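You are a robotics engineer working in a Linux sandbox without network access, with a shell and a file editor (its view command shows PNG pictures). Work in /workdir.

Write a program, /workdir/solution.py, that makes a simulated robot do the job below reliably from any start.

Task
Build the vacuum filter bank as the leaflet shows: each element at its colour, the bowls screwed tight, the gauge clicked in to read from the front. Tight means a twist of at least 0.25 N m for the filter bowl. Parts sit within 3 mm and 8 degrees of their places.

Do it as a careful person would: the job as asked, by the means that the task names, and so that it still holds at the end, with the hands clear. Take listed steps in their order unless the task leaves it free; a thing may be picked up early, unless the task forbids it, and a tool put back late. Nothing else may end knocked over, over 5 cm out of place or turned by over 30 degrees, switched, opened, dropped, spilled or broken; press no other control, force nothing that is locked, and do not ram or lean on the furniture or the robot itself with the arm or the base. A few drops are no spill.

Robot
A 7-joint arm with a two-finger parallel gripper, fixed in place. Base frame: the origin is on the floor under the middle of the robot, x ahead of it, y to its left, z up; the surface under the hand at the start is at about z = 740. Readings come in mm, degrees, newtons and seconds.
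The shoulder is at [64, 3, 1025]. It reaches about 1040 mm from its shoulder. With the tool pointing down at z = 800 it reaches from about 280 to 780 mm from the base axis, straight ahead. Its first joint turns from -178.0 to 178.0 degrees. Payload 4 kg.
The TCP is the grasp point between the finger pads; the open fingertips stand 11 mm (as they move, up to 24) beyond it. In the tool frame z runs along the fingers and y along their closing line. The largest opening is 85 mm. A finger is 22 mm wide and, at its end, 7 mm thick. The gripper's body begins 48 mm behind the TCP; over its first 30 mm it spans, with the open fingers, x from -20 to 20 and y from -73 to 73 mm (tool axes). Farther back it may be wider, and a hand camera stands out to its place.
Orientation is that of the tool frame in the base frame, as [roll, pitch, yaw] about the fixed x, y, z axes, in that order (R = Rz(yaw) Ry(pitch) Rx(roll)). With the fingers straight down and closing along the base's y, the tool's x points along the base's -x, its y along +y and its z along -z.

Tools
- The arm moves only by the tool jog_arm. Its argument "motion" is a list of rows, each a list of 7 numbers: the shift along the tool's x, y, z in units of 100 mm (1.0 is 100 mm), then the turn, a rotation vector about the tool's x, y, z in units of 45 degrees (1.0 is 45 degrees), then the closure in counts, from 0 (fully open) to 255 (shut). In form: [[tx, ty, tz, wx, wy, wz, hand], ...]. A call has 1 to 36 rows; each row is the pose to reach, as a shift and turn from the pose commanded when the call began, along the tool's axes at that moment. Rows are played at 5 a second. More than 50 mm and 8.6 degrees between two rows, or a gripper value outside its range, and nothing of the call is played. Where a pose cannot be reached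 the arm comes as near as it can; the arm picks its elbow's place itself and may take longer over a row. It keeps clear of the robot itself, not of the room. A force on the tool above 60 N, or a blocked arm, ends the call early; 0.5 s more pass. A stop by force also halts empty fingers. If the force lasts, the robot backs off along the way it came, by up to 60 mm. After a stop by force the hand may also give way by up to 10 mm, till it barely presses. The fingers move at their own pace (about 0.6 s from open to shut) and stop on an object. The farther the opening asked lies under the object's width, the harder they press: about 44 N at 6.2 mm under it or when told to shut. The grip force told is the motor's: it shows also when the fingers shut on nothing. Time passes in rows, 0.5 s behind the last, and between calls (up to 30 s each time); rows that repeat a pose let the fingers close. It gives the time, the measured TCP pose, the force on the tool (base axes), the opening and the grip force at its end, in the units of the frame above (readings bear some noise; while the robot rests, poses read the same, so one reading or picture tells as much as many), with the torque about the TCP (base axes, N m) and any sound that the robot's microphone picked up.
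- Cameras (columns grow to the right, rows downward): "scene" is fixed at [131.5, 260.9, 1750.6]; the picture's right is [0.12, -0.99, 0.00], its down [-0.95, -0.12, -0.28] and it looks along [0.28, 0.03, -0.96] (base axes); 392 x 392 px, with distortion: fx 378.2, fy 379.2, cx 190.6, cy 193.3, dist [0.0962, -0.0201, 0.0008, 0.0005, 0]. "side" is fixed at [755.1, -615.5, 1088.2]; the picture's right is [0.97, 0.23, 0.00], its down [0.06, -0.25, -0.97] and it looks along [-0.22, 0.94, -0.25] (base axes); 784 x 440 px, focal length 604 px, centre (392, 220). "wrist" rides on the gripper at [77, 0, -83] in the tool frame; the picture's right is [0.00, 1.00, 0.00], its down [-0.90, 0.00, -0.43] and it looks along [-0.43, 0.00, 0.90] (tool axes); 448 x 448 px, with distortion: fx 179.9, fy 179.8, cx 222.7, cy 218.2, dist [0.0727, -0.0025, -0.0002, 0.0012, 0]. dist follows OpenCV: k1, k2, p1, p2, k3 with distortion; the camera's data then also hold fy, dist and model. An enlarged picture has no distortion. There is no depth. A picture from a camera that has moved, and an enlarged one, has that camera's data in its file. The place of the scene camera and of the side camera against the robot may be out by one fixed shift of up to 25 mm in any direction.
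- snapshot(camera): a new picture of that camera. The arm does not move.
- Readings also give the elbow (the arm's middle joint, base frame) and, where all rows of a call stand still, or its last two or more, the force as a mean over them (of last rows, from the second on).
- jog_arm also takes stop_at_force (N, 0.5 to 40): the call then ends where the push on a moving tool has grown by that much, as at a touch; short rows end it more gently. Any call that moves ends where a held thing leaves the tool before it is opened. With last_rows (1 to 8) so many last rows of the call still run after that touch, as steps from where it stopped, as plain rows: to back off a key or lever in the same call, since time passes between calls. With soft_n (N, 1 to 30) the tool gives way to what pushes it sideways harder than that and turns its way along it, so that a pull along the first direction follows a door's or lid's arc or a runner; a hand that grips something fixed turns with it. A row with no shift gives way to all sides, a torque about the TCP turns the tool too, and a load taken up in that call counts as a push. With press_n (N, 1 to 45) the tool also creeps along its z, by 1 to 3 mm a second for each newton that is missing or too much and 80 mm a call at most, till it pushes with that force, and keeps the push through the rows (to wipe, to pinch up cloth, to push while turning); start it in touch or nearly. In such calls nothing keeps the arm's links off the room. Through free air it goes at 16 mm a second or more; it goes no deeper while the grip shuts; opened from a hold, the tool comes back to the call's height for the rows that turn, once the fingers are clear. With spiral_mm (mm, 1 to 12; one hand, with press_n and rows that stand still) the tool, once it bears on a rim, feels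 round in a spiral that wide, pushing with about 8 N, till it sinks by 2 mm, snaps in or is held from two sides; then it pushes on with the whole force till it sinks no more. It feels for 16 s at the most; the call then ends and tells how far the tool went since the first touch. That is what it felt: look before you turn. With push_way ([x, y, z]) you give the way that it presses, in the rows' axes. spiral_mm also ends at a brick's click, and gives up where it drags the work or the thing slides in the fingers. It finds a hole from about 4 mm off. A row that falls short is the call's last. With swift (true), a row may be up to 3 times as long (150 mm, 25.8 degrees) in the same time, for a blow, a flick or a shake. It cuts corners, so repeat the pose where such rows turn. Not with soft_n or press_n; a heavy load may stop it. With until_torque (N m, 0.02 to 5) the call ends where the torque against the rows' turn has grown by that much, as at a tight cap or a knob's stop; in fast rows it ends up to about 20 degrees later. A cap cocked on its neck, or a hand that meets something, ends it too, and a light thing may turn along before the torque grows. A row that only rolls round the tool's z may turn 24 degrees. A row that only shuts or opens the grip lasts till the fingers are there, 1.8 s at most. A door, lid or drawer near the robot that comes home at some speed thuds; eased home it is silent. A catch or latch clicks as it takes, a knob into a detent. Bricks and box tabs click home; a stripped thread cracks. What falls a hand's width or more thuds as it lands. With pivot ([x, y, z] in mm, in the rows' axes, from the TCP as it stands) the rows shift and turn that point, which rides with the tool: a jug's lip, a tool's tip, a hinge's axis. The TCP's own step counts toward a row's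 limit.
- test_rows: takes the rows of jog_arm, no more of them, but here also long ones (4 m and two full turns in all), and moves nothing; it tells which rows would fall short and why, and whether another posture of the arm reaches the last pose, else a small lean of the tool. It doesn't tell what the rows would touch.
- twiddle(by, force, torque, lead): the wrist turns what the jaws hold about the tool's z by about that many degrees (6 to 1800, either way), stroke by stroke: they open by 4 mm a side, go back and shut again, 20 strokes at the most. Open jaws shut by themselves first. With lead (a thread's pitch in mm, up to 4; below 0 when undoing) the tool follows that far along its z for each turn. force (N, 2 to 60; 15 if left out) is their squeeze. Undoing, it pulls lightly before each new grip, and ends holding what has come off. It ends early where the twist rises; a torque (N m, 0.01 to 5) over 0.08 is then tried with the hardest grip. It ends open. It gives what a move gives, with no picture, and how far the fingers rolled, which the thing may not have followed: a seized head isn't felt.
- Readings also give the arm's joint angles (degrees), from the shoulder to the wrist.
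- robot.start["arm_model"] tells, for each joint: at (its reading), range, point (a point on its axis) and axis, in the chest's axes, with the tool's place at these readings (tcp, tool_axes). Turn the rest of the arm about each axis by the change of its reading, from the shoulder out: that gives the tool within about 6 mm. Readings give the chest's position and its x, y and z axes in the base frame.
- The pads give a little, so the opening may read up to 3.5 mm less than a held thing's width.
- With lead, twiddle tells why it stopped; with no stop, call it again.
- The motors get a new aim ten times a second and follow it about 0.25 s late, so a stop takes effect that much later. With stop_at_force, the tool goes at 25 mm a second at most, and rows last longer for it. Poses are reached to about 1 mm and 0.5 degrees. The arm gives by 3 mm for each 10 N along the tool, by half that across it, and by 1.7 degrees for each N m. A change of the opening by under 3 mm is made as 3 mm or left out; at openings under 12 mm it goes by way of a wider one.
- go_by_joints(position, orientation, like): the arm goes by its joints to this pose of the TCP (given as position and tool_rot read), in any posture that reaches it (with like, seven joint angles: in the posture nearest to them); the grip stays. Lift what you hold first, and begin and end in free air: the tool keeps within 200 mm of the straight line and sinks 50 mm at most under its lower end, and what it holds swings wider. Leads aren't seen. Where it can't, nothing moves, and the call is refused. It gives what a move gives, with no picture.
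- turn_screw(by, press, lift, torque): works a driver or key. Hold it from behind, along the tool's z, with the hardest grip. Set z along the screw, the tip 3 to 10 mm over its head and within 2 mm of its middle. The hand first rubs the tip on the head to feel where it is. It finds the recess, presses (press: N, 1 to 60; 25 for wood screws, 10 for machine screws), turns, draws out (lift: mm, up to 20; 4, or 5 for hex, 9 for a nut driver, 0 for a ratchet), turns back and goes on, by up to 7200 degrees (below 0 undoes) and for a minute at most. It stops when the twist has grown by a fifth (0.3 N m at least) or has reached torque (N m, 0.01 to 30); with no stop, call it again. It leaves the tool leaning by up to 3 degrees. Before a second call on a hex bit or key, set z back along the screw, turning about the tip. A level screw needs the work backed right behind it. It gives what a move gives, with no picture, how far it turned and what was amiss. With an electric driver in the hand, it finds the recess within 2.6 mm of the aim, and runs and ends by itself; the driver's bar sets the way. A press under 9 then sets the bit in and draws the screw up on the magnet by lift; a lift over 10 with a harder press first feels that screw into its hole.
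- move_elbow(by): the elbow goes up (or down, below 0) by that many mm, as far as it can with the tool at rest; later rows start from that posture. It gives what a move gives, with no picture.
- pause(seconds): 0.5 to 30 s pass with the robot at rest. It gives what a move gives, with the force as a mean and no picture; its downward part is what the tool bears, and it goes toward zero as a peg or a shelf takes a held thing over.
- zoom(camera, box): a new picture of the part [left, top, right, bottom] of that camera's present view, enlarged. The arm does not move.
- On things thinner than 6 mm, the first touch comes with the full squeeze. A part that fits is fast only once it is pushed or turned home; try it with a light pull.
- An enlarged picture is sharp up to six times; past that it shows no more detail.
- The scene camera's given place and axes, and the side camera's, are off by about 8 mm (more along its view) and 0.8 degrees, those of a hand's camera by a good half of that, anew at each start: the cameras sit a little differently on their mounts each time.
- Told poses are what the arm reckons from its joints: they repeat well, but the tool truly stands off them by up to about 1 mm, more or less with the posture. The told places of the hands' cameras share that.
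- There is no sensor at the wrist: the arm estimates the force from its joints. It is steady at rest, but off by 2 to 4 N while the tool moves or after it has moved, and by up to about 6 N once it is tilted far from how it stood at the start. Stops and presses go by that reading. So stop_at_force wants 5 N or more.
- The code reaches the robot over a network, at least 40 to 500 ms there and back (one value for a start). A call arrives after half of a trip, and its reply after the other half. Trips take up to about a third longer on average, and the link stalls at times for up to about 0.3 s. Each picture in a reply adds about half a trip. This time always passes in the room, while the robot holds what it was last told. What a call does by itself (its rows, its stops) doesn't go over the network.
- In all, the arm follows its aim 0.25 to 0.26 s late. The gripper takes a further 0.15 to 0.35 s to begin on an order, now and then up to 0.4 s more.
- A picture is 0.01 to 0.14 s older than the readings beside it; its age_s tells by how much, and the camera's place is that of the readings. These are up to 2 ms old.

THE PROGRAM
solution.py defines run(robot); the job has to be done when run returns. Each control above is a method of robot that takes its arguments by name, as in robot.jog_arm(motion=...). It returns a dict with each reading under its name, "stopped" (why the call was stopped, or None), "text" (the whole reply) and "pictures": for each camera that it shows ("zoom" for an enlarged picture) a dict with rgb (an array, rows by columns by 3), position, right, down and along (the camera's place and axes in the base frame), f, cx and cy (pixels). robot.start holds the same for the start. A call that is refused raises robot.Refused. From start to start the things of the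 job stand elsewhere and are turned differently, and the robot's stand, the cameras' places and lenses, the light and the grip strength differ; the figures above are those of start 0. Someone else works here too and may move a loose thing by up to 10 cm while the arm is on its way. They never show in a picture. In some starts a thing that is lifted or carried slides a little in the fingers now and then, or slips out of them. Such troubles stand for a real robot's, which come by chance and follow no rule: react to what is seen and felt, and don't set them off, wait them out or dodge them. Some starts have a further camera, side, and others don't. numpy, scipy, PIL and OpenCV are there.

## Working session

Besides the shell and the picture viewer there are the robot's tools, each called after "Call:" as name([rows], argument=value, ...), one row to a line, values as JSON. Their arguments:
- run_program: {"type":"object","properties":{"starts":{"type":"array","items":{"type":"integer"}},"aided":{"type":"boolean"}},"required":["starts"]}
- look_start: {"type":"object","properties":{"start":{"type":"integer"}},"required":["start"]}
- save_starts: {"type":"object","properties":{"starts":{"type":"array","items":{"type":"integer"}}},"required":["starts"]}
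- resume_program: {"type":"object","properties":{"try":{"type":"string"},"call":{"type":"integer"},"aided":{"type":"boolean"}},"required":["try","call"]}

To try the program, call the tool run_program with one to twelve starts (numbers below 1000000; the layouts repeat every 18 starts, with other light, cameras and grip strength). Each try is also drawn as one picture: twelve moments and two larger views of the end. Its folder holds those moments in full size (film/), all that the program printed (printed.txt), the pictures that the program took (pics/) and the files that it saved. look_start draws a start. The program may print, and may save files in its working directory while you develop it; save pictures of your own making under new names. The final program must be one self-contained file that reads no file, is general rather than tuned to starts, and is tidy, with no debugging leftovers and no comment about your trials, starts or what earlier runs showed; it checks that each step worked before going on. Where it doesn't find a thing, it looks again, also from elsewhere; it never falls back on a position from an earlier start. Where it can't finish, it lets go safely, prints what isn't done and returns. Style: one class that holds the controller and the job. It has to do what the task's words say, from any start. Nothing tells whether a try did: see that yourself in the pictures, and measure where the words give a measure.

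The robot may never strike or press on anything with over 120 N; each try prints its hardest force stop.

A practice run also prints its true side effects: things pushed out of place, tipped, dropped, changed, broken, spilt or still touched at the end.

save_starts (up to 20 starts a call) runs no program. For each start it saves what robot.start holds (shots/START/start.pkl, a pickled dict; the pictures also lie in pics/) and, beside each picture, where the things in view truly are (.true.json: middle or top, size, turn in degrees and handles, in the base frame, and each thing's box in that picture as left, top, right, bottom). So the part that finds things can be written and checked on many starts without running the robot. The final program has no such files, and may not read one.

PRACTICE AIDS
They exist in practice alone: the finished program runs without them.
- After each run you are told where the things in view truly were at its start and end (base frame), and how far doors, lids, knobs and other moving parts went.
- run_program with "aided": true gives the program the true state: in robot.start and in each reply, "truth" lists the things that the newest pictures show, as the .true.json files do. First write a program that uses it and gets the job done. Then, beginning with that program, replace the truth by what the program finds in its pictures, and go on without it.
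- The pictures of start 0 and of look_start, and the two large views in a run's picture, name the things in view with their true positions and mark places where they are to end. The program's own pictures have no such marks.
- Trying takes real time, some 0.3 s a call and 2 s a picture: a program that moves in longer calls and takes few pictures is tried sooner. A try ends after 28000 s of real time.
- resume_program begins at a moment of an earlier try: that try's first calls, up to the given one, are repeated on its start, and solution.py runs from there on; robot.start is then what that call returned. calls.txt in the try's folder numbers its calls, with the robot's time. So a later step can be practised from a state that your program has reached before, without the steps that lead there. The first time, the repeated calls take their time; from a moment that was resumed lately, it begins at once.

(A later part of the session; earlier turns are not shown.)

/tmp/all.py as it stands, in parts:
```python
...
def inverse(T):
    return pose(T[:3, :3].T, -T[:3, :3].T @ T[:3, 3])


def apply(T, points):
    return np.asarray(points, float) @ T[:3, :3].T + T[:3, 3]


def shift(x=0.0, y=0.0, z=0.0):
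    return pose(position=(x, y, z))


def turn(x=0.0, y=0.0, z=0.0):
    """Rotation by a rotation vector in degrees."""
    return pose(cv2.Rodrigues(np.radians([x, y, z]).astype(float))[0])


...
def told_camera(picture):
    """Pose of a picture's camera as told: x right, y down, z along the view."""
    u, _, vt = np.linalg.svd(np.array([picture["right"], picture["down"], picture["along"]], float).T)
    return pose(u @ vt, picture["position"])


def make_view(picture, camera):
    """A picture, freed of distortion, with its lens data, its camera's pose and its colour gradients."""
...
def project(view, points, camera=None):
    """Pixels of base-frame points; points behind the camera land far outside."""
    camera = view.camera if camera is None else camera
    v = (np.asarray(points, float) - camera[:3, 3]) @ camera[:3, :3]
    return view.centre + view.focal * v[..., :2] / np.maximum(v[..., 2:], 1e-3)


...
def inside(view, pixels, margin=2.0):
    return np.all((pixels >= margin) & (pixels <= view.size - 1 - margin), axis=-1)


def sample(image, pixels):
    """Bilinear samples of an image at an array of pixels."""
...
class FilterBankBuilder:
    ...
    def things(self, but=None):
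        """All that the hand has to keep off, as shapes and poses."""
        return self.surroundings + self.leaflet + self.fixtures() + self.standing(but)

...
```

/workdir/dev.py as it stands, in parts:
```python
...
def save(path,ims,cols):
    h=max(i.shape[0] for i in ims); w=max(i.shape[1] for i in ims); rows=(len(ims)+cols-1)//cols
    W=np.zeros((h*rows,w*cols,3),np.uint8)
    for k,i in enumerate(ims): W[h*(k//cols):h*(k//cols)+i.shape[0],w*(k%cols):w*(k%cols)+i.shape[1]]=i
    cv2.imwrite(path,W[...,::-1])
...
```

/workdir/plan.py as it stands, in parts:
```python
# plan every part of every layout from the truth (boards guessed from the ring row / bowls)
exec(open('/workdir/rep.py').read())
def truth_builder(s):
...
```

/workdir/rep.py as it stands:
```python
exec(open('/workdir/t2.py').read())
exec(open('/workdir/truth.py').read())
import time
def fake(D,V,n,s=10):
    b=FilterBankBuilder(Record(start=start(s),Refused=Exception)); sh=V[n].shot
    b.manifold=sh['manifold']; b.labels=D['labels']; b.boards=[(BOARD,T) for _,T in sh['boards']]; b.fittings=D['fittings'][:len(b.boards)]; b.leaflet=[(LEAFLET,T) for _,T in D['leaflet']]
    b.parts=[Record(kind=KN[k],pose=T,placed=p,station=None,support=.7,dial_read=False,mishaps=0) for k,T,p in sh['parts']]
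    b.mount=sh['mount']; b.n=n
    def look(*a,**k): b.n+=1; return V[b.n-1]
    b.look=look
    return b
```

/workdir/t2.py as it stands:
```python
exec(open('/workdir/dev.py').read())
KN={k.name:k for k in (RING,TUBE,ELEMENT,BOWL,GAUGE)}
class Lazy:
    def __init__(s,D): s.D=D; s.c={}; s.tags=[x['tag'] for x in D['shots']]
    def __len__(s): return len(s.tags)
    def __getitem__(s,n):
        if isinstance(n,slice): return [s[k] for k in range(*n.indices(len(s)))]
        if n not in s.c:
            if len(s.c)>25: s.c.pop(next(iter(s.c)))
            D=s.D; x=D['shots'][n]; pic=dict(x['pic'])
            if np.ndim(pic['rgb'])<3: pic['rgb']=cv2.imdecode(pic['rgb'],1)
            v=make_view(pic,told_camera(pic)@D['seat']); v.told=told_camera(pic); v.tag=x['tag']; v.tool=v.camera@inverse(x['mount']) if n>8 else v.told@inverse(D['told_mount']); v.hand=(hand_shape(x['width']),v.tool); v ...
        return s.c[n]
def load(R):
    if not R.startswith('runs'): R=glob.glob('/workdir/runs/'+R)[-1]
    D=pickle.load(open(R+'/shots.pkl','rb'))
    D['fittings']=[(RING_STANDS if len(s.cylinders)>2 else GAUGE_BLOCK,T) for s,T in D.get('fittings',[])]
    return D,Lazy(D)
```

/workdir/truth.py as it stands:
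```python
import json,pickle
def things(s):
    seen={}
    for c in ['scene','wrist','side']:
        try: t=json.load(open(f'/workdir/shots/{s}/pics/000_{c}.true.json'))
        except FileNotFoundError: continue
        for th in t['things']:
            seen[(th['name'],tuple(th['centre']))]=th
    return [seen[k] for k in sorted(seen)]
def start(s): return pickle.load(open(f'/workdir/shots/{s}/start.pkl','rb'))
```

```bash
cd /workdir && ls runs/041_start25/film shots/25/pics; ./lg 041_start25 485 507; python3 - <<'X'
import cv2,numpy as np,glob
ims=[cv2.imread(f) for f in sorted(glob.glob('/workdir/shots/25/pics/*.png'))]
print([i.shape for i in ims])
X
```

```text
runs/041_start25/film:
00_0s.png
01_60s.png
02_91s.png
03_158s.png
04_235s.png
05_320s.png
06_398s.png
07_501s.png
08_617s.png
09_849s.png
10_1050s.png
11_1264s.png

shots/25/pics:
000_scene.json
000_scene.png
000_scene.true.json
000_side.json
000_side.png
000_side.true.json
000_wrist.json
000_wrist.png
000_wrist.true.json
[ 487 c187 #64] track 0.89 [-0.3, -0.1, -0.1] [-0.0, 0.0, 0.0]
[ 487 c187 #64] measure core tube 1 True 0.79 [-0.1, -0.1, 0.9] [0.2, 0.5, -0.0]
[ 487 c187 #64] == install core tube 2
[ 487 c187 #64] grip core tube at [138. 638. 746.] stance [82, 637, 769, -13, 7, 61] lean 75 w 16.0 False 0.4s
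[ 496 c190 #65] confirm 0.71 [1.0, -1.1, 0.0]
[ 504 c194 #66] ref moved 0.75 [0.05, 0.3, -0.14] w 14.8 26.7
[ 507 c195 #66] set_down core tube
[(392, 392, 3), (440, 784, 3), (448, 448, 3)]
```

View /workdir/runs/041_start25/film.png

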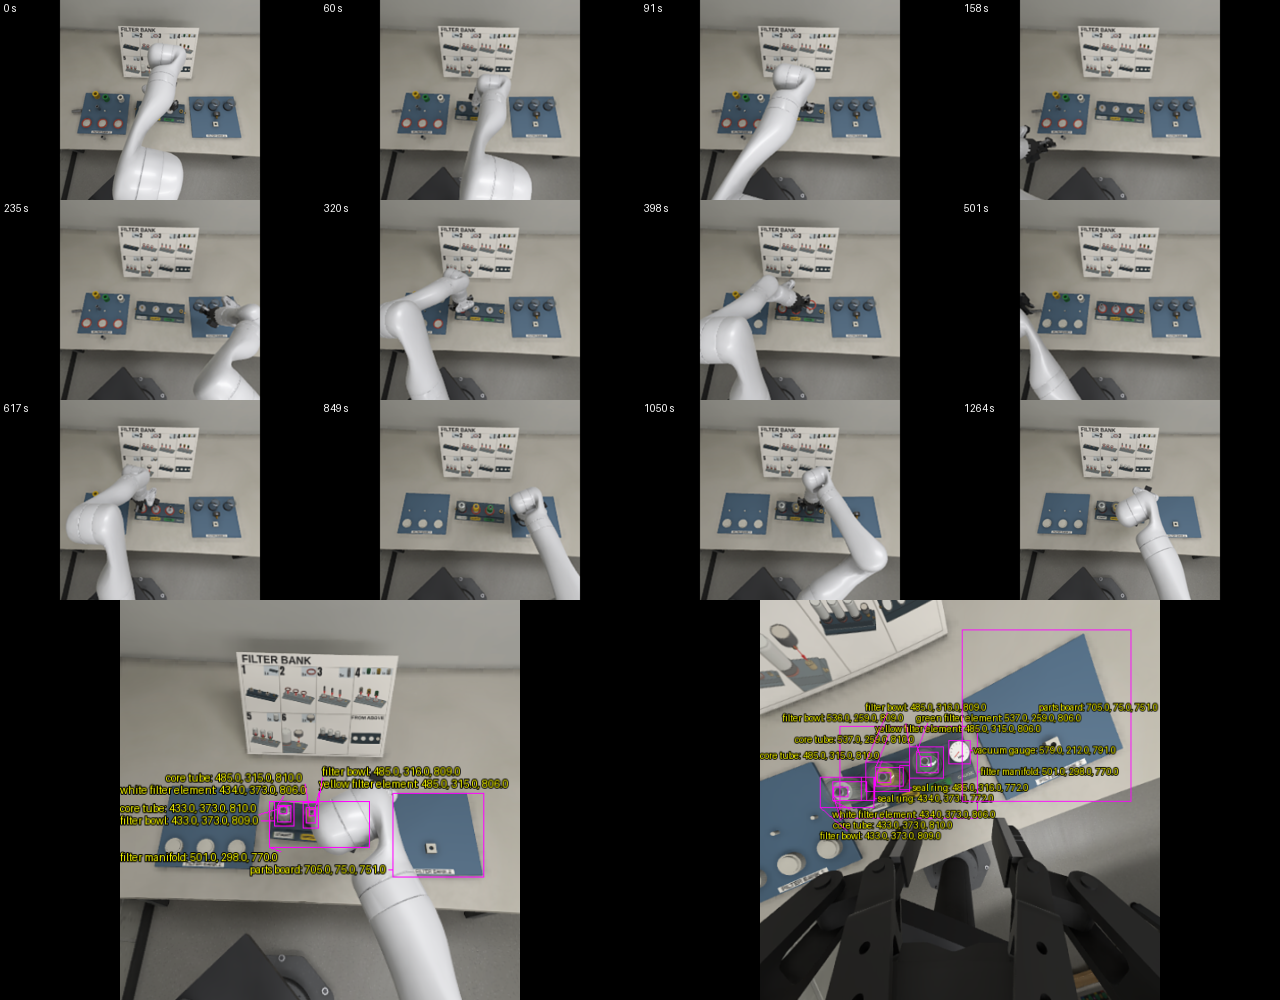

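```bash
cd /workdir && python3 - <<'X'
import cv2,numpy as np,glob,json
exec(open('/workdir/dev.py').read())
ims=[cv2.imread(f)[...,::-1] for f in ('shots/25/pics/000_side.png','shots/7/pics/000_side.png','shots/22/pics/000_side.png','shots/4/pics/000_side.png','shots/20/pics/000_side.png','shots/2/pics/000_side.png') if glob.glob(f)]
print(len(ims)); save('v/a.png',ims,2)
print(open('shots/25/pics/000_side.json').read())
X
```

```text
6
{"position": [873.8, -411.6, 1255.6], "right": [0.8837, 0.4681, 0.0], "down": [0.2336, -0.441, -0.8666], "along": [-0.4056, 0.7658, -0.499], "f": 596.0, "cx": 392.0, "cy": 220.0, "age_s": 0.029}
```

View /workdir/v/a.png

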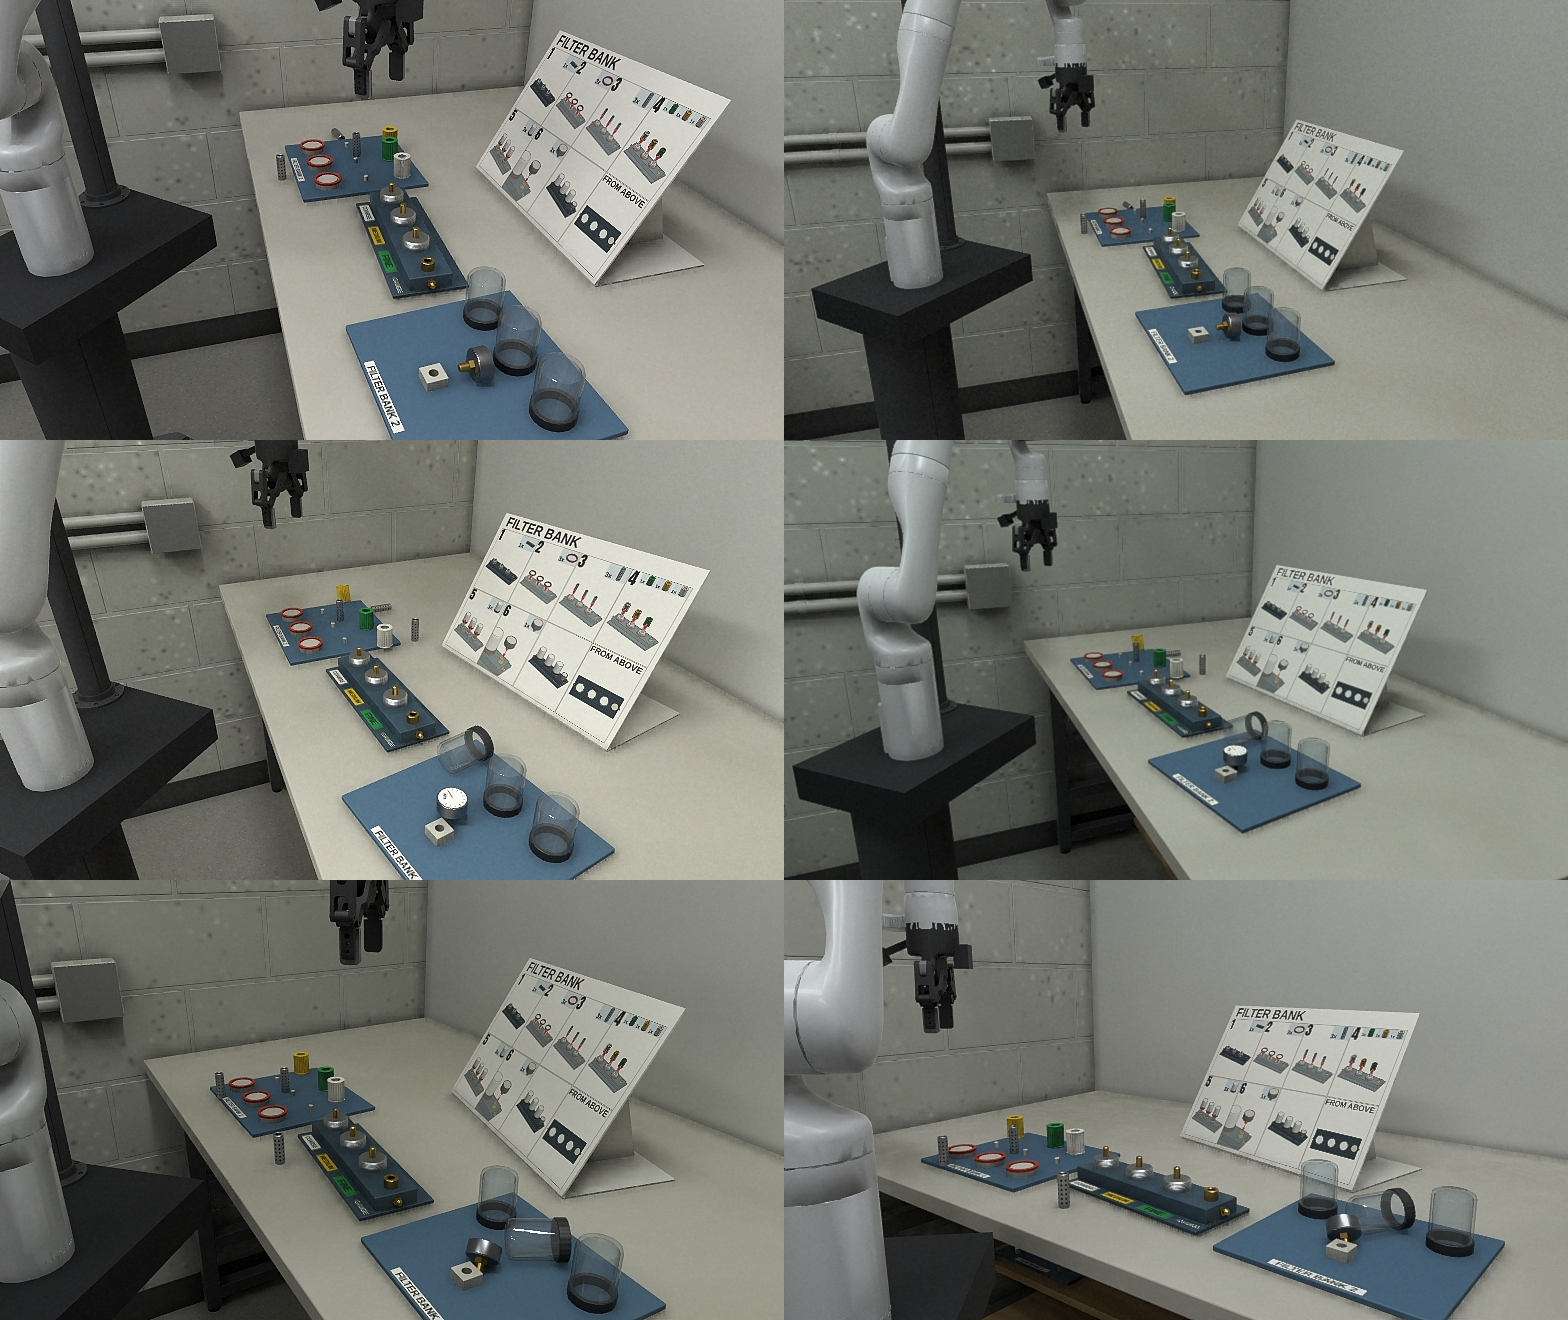

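```bash
cd /workdir && cat > /tmp/g.py <<'X'
exec(open('/workdir/rep.py').read())
import json
# rectify the side picture onto the table plane in the ring board's frame
ims=[]
for s in range(18):
    for t in (s,s+18):
        st=start(t)
        if 'side' in st['pictures']: break
    else: continue
    p=st['pictures']['side']; v=make_view(p,told_camera(p)); th=things(t)
    m=next(x for x in th if 'manifold' in x['name']); yaw=-45 if m['centre'][1]>150 else -90
    rings=np.array([x['centre'] for x in th if 'ring' in x['name']]); A=shift(*rings.mean(0)[:2],740)@turn(z=yaw)@shift(y=66)
    X,Y=np.meshgrid(np.arange(-800,500,4.),np.arange(800,-400,-4.)); P=apply(A,np.stack([X,Y,0*X],-1).reshape(-1,3))
    px=project(v,P); im=(sample(v.rgb,px)*inside(v,px)[:,None]).reshape(*X.shape,3); im=np.clip(im*1.2,0,255).astype(np.uint8)
    for x in range(-800,500,100): im[::6,(x+800)//4]=(255,0,0) if x else (0,0,255)
    for y in range(800,-400,-100): im[(800-y)//4,::6]=(255,0,0) if y else (0,0,255)
    cv2.putText(im,'%d %s'%(t,apply(inverse(A),(60,0,740))[:2].round()),(4,16),0,0.5,(255,255,0),2); ims.append(im)
save('v/a.png',ims,6)
X
python3 /tmp/g.py
```

```text
(no output)
```

View /workdir/v/a.png

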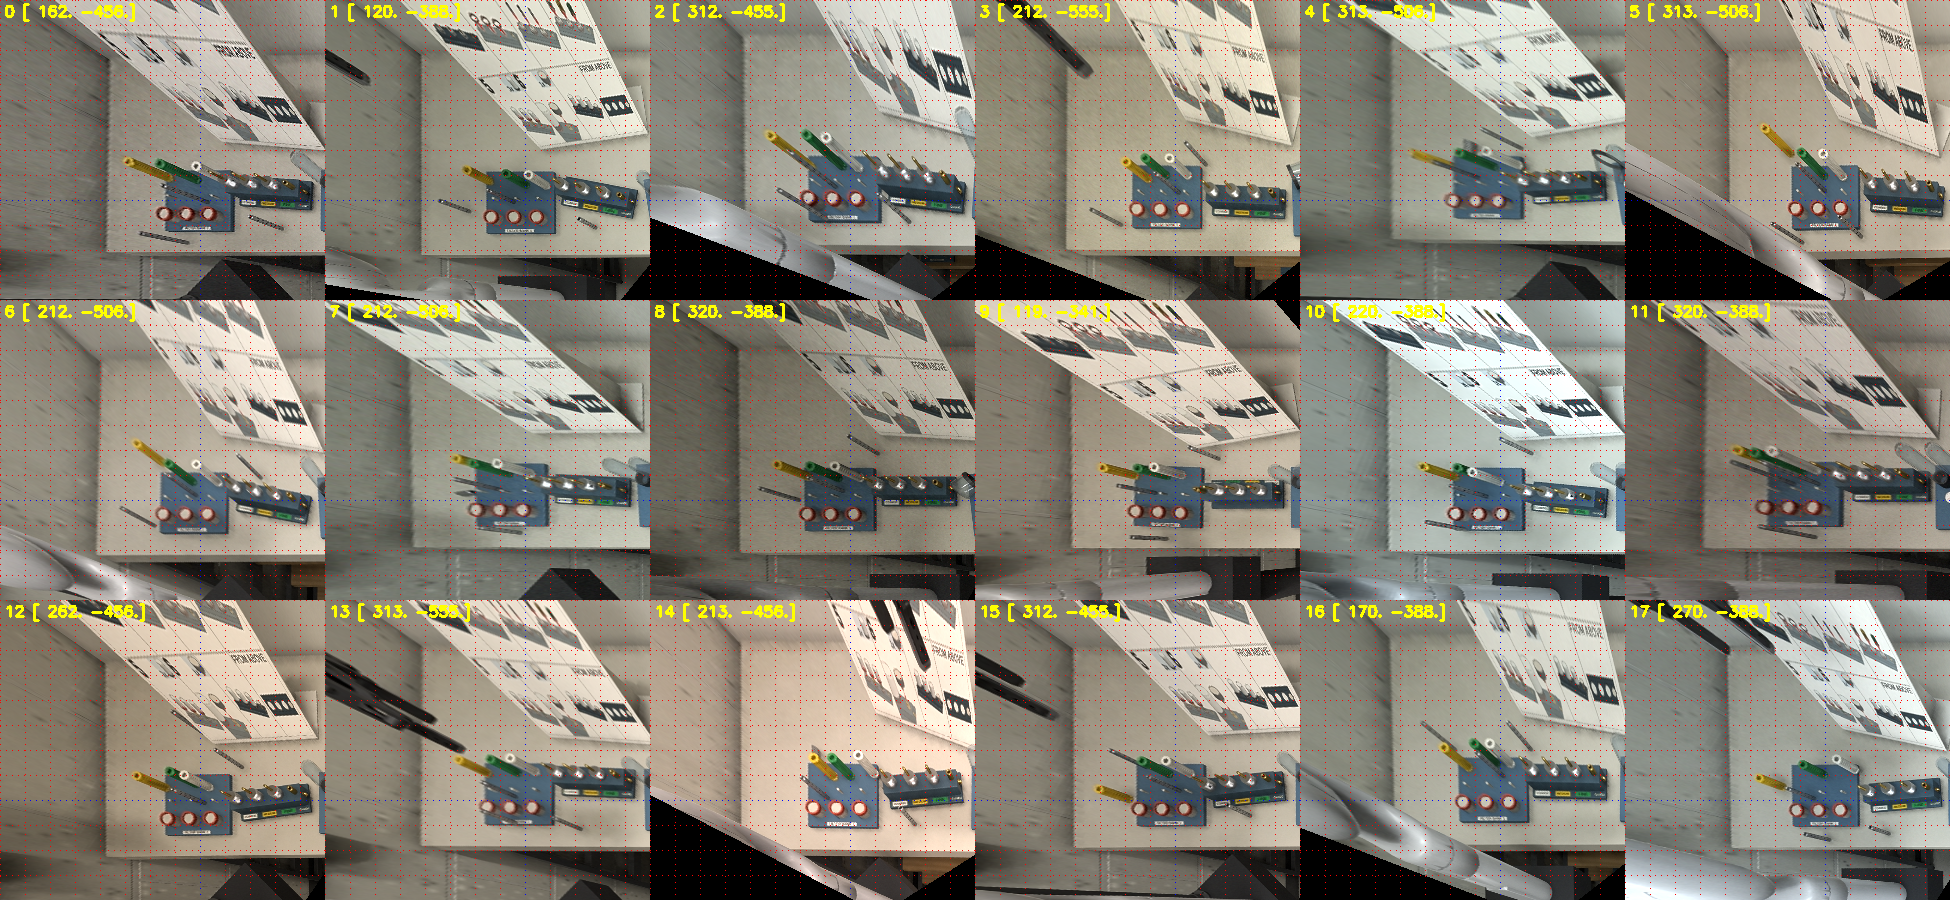

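```bash
cd /workdir; ./lg 041_start22 600 1400 170 | grep -v "track\| hold \|confirm\|ref moved" | head -90
```

```text
[ 617 c241 #87] examine core tube [153. 593. 773.] -> ([151.8, 593.4, 773.0], 'tilt', 0.0, 0.72, None, False, False)
[ 617 c241 #87] grip core tube at [152. 593. 748.] stance [81, 600, 799, 0, 0, -6] lean 0 w 16.0 True 0.3s
[ 636 c249 #89]    ! [303.7, 511.3, 916.8] F [-0.8, -0.4, 0.5] w 4.0 heard: thud | stopped in row 11: the held thing left the tool; the commanded pose is now the measured
[ 636 c249 #89] !! TROUBLE in install : the core tube has left the hand
[ 636 c249 #89] == install core tube 2
[ 646 c255 #92] examine core tube [376. 531. 747.] -> None
[ 651 c257 #93] examine core tube [366. 473. 755.] -> None
[ 658 c261 #95] examine core tube [310. 555. 756.] -> None
[ 676 c269 #99] examine core tube [ 77. 409. 748.] -> None
[ 684 c273 #101] examine core tube [ 42. 444. 748.] -> None
[ 694 c277 #103] examine core tube [193. 294. 748.] -> None
[ 707 c281 #105] examine core tube [211. 276. 749.] -> None
[ 717 c285 #107] examine core tube [362. 531. 748.] -> None
[ 736 c295 #112] examine core tube [377. 526. 747.] -> None
[ 747 c299 #114] examine core tube [358. 521. 748.] -> None
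[ 758 c303 #116] examine core tube [-140.  626.  749.] -> None
[ 763 c304 #116]    q [34, 44, -59, 118, 22, 32, -2] [93, 399, 851, 23, -10, 6]
[ 768 c307 #118] examine core tube [-14. 474. 748.] -> None
[ 777 c309 #119] examine core tube [470. 616. 748.] -> None
[ 792 c317 #123] examine core tube [788. 373. 748.] -> None
[ 803 c321 #125] examine core tube [810. 377. 748.] -> None
[ 810 c322 #125]    q [9, 11, -85, 111, 15, 61, -16] [85, 334, 1020, 0, -8, -1]
[ 810 c323 #126] unfold
[ 834 c331 #129] examine core tube [-39. 495. 746.] -> None
[ 840 c332 #129]    q [33, 51, -68, 116, 38, 38, -17] [94, 410, 851, 23, -10, 6]
[ 840 c333 #130] unfold
[ 853 c337 #131] examine core tube [-26. 483. 748.] -> None
[ 859 c338 #131]    q [38, 53, -68, 111, 39, 40, -18] [96, 437, 852, 23, -10, 6]
[ 862 c341 #133] examine core tube [-50. 507. 748.] -> None
[ 868 c342 #133]    q [40, 51, -68, 114, 38, 38, -17] [99, 421, 851, 23, -10, 6]
[ 871 c345 #135] examine core tube [-72. 485. 748.] -> None
[ 886 c351 #138] survey: boards [(True, array([196., 579.])), (False, array([645., 131.]))] lacking [0, 1, 0, 0, 0]
[ 910 c358 #141]    q [-12, 43, -63, 119, 23, 34, -4] [49, 386, 864, 23, -9, 6]
[ 910 c359 #142] unfold
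[ 920 c363 #143] examine core tube [322. 387. 760.] -> None
[ 928 c367 #145] examine core tube [320. 437. 779.] -> None
[ 935 c371 #147] examine core tube [302. 426. 759.] -> None
[ 943 c375 #149] examine core tube [587. 239. 756.] -> None
[ 950 c379 #151] examine core tube [498. 286. 797.] -> None
[ 954 c381 #152] examine core tube [609. 224. 758.] -> None
[ 961 c385 #154] examine core tube [479. 244. 753.] -> None
[ 974 c389 #156] examine filter element [273. 611. 769.] -> ([273.0, 610.4, 769.0], 'tilt', 0.0, 0.78, 2, False, False)
[ 984 c393 #158] examine filter element [371. 523. 754.] -> ([370.8, 521.2, 756.4], 'tilt', 90.0, 0.7, 0, False, False)
[ 990 c395 #159] examine filter element [595. 229. 764.] -> None
[ 999 c399 #161] examine filter element [206. 473. 770.] -> None
[1008 c403 #163] examine filter element [523. 280. 785.] -> None
[1019 c407 #165] examine filter element [ 72. 408. 756.] -> None
[1027 c411 #167] examine filter element [ 97. 591. 771.] -> None
[1043 c415 #169] examine filter bowl [678. 175. 784.] -> ([677.2, 175.9, 782.2], 'tilt', 0.0, 0.6, None, False, False)
[1052 c419 #171] examine filter bowl [743. 127. 780.] -> ([747.1, 126.7, 782.2], 'tilt', 0.0, 0.59, None, False, False)
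[1060 c423 #173] examine filter bowl [518. 281. 795.] -> None
[1066 c425 #174] examine filter bowl [147. 534. 779.] -> None
[1069 c427 #175] examine filter bowl [ 87. 595. 776.] -> None
[1072 c428 #175]    q [11, 38, -55, 113, 10, 36, 8] [66, 417, 882, 23, -10, 6]
[1075 c431 #177] examine filter bowl [211. 475. 779.] -> None
[1086 c435 #179] examine filter bowl [603. 239. 775.] -> ([606.3, 234.8, 773.2], 'tilt', 92.1, 0.62, None, False, False)
[1108 c439 #181] examine vacuum gauge [209. 478. 768.] -> None
[1119 c443 #183] examine vacuum gauge [621. 123. 761.] -> ([621.7, 124.6, 765.5], 'tilt', 0.0, 0.76, None, False, -77.9)
[1129 c447 #185] examine core tube [544. 288. 754.] -> None
[1137 c451 #187] examine core tube [341. 468. 755.] -> None
[1150 c455 #189] examine filter element [147. 532. 771.] -> None
[1161 c459 #191] examine filter element [613.  98. 764.] -> None
[1180 c467 #195] examine core tube [ 95. 522. 757.] -> None
[1187 c471 #197] examine core tube [504. 302. 797.] -> None
[1198 c475 #199] examine core tube [-15. 474. 748.] -> None
[1212 c479 #201] examine filter element [148. 738. 761.] -> ([149.7, 738.0, 764.4], 'tilt', 17.8, 0.8, 1, False, False)
[1224 c483 #203] examine core tube [309. 555. 754.] -> ([309.5, 553.9, 755.0], 'tilt', 89.5, 0.56, None, False, False)
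[1224 c483 #203] survey: boards [(True, array([196., 580.])), (False, array([646., 131.]))] lacking [0, 0, 0, 0, 0]
[1224 c483 #203] grip core tube at [334. 559. 755.] stance [65, 615, 778, 13, 9, -54] lean 75 w 16.0 False 0.2s
[1241 c490 #205] set_down core tube
[1267 c501 #208] examine core tube [153. 593. 773.] -> ([153.2, 593.4, 773.0], 'tilt', 0.0, 0.63, None, False, False)
[1267 c501 #208] grip core tube at [153. 593. 748.] stance [81, 601, 799, 0, 0, -3] lean 0 w 16.0 True 0.2s
[1285 c509 #210]    ! [310.6, 505.9, 915.5] F [0.6, -1.0, 1.6] w 4.0 heard: thud | stopped in row 11: the held thing left the tool; the commanded pose is now the measured
[1285 c509 #210] !! TROUBLE in install : the core tube has left the hand
[1285 c509 #210] == install core tube 2
[1294 c515 #213] examine core tube [270. 535. 771.] -> ([269.7, 535.0, 773.0], 'tilt', 0.0, 0.7, None, False, False)
[1294 c515 #213] survey: boards [(True, array([196., 580.])), (False, array([646., 131.]))] lacking [0, 0, 0, 0, 0]
[1294 c515 #213] grip core tube at [270. 535. 748.] stance [69, 574, 799, 0, 0, 5] lean 0 w 16.0 True 0.3s
[1324 c529 #217] lower core tube calls 3 at [0.7, 0.0, 0.1]
[1328 c532 #218] measure core tube 2 True 0.84 [0.0, -0.1, -1.0] [0.2, -0.6, 0.0]
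[1328 c532 #218] checkpoint 532 filter element
[1328 c532 #218] == install filter element 0
[1328 c532 #218] grip filter element at [386. 506. 756.] stance [60, 610, 769, -14, 4, 74] lean 75 w 32.9 False 0.2s
[1342 c539 #220] set_down filter element
[1355 c544 #221]    ! [344.7, 565.0, 783.4] F [1.6, -2.0, 2.7] w 32.0 stopped in row 11: TOUCH
[1367 c550 #223] examine filter element [335. 573. 769.] -> ([334.2, 573.4, 769.0], 'tilt', 0.0, 0.77, 0, False, False)
[1367 c550 #223] grip filter element at [334. 573. 748.] stance [64, 635, 792, 0, 0, -4] lean 0 w 32.9 True 0.1s
[1388 c559 #226] measure core tube 0 True 0.57 [-0.1, 0.0, 1.9] [0.5, 0.8, -0.0]
[1396 c562 #226]    ! [346.9, 422.5, 878.4] F [-0.8, -1.3, 0.7] w 32.8 stopped in row 7: TOUCH
[1398 c564 #226]    ! [348.6, 420.7, 878.3] F [-0.6, -1.5, 0.5] w 32.8 stopped in row 6: TOUCH
```

```bash
cd /workdir && wc -l src/*.py && cat src/10_geom.py src/20_cam.py
```

```text
   58 src/10_geom.py
   54 src/20_cam.py
  261 src/30_edges.py
   42 src/40_models.py
   70 src/45_parts.py
  186 src/50_find.py
  158 src/60_arm.py
   65 src/65_grip.py
  199 src/70_job.py
  162 src/75_scene.py
  184 src/80_handle.py
  231 src/85_fit.py
  144 src/90_run.py
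 1814 total
import collections
import contextlib
import functools
import itertools
import math
from types import SimpleNamespace as Record

import cv2
import numpy as np
from scipy.spatial.transform import Rotation

UP = np.array([0.0, 0.0, 1.0])


# ---------------------------------------------------------------- poses (4 x 4, mm)

def unit(v):
    return v / np.maximum(np.linalg.norm(v, axis=-1, keepdims=True), 1e-12)


def pose(rotation=np.eye(3), position=(0.0, 0.0, 0.0)):
    T = np.eye(4)
    T[:3, :3], T[:3, 3] = rotation, position
    return T


def inverse(T):
    return pose(T[:3, :3].T, -T[:3, :3].T @ T[:3, 3])


def apply(T, points):
    return np.asarray(points, float) @ T[:3, :3].T + T[:3, 3]


def shift(x=0.0, y=0.0, z=0.0):
    return pose(position=(x, y, z))


def turn(x=0.0, y=0.0, z=0.0):
    """Rotation by a rotation vector in degrees."""
    return pose(cv2.Rodrigues(np.radians([x, y, z]).astype(float))[0])


def twist_of(T):
    """Shift (mm) and rotation vector (degrees) of a pose."""
    return T[:3, 3].copy(), Rotation.from_matrix(T[:3, :3]).as_rotvec(degrees=True)


def angle_between(a, b):
    return math.degrees(math.acos(np.clip(unit(a) @ unit(b), -1.0, 1.0)))


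def heading(v):
    return math.degrees(math.atan2(v[1], v[0]))


def wrap(degrees):
    return (degrees + 180.0) % 360.0 - 180.0


# ---------------------------------------------------------------- cameras

def told_camera(picture):
    """Pose of a picture's camera as told: x right, y down, z along the view."""
    u, _, vt = np.linalg.svd(np.array([picture["right"], picture["down"], picture["along"]], float).T)
    return pose(u @ vt, picture["position"])


def make_view(picture, camera):
    """A picture, freed of distortion, with its lens data, its camera's pose and its colour gradients."""
    rgb = np.asarray(picture["rgb"], np.float32)
    focal = np.array([picture["f"], picture.get("fy", picture["f"])], float)
    centre = np.array([picture["cx"], picture["cy"]], float) - 0.5
    shown = np.ones(rgb.shape[:2], np.float32)
    if "dist" in picture:
        lens = np.array([[focal[0], 0, centre[0]], [0, focal[1], centre[1]], [0, 0, 1]])
        maps = cv2.initUndistortRectifyMap(lens, np.array(picture["dist"], float), None, lens,
                                           rgb.shape[1::-1], cv2.CV_32FC1)
        rgb = cv2.remap(rgb, *maps, cv2.INTER_LINEAR, borderMode=cv2.BORDER_REPLICATE)
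        shown = cv2.remap(shown, *maps, cv2.INTER_NEAREST)
    tone = cv2.GaussianBlur(np.sqrt(rgb + 4.0), (0, 0), 0.8)
    gx, gy = (cv2.Scharr(tone, cv2.CV_32F, dx, 1 - dx, scale=1 / 32) for dx in (1, 0))
    grain = float(np.percentile(np.sqrt((gx ** 2 + gy ** 2).sum(2)), 35))
    return Record(rgb=rgb, open=shown, gx=gx, gy=gy, faint=max(0.06, 2.2 * grain), camera=camera,
                  size=np.array(rgb.shape[1::-1]), focal=focal, centre=centre)


def project(view, points, camera=None):
    """Pixels of base-frame points; points behind the camera land far outside."""
    camera = view.camera if camera is None else camera
    v = (np.asarray(points, float) - camera[:3, 3]) @ camera[:3, :3]
    return view.centre + view.focal * v[..., :2] / np.maximum(v[..., 2:], 1e-3)


def on_level(view, pixels, z):
    """Where the rays of pixels meet the level plane at height z."""
    flat = (np.asarray(pixels, float) - view.centre) / view.focal
    rays = np.concatenate([flat, np.ones_like(flat[..., :1])], -1) @ view.camera[:3, :3].T
    return view.camera[:3, 3] + rays * (z - view.camera[2, 3]) / np.minimum(rays[..., 2:], -0.02)


def inside(view, pixels, margin=2.0):
    return np.all((pixels >= margin) & (pixels <= view.size - 1 - margin), axis=-1)


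def sample(image, pixels):
    """Bilinear samples of an image at an array of pixels."""
    flat = np.clip(pixels, -1e4, 1e4).reshape(1, -1, 2).astype(np.float32)
    parts = [cv2.remap(image, flat[:, k:k + 30000], None, cv2.INTER_LINEAR, borderMode=cv2.BORDER_REPLICATE)[0]
             for k in range(0, flat.shape[1], 30000)]
    values = np.concatenate(parts) if parts else np.zeros((0,) + image.shape[2:], image.dtype)
    return values.reshape(pixels.shape[:-1] + image.shape[2:])
```

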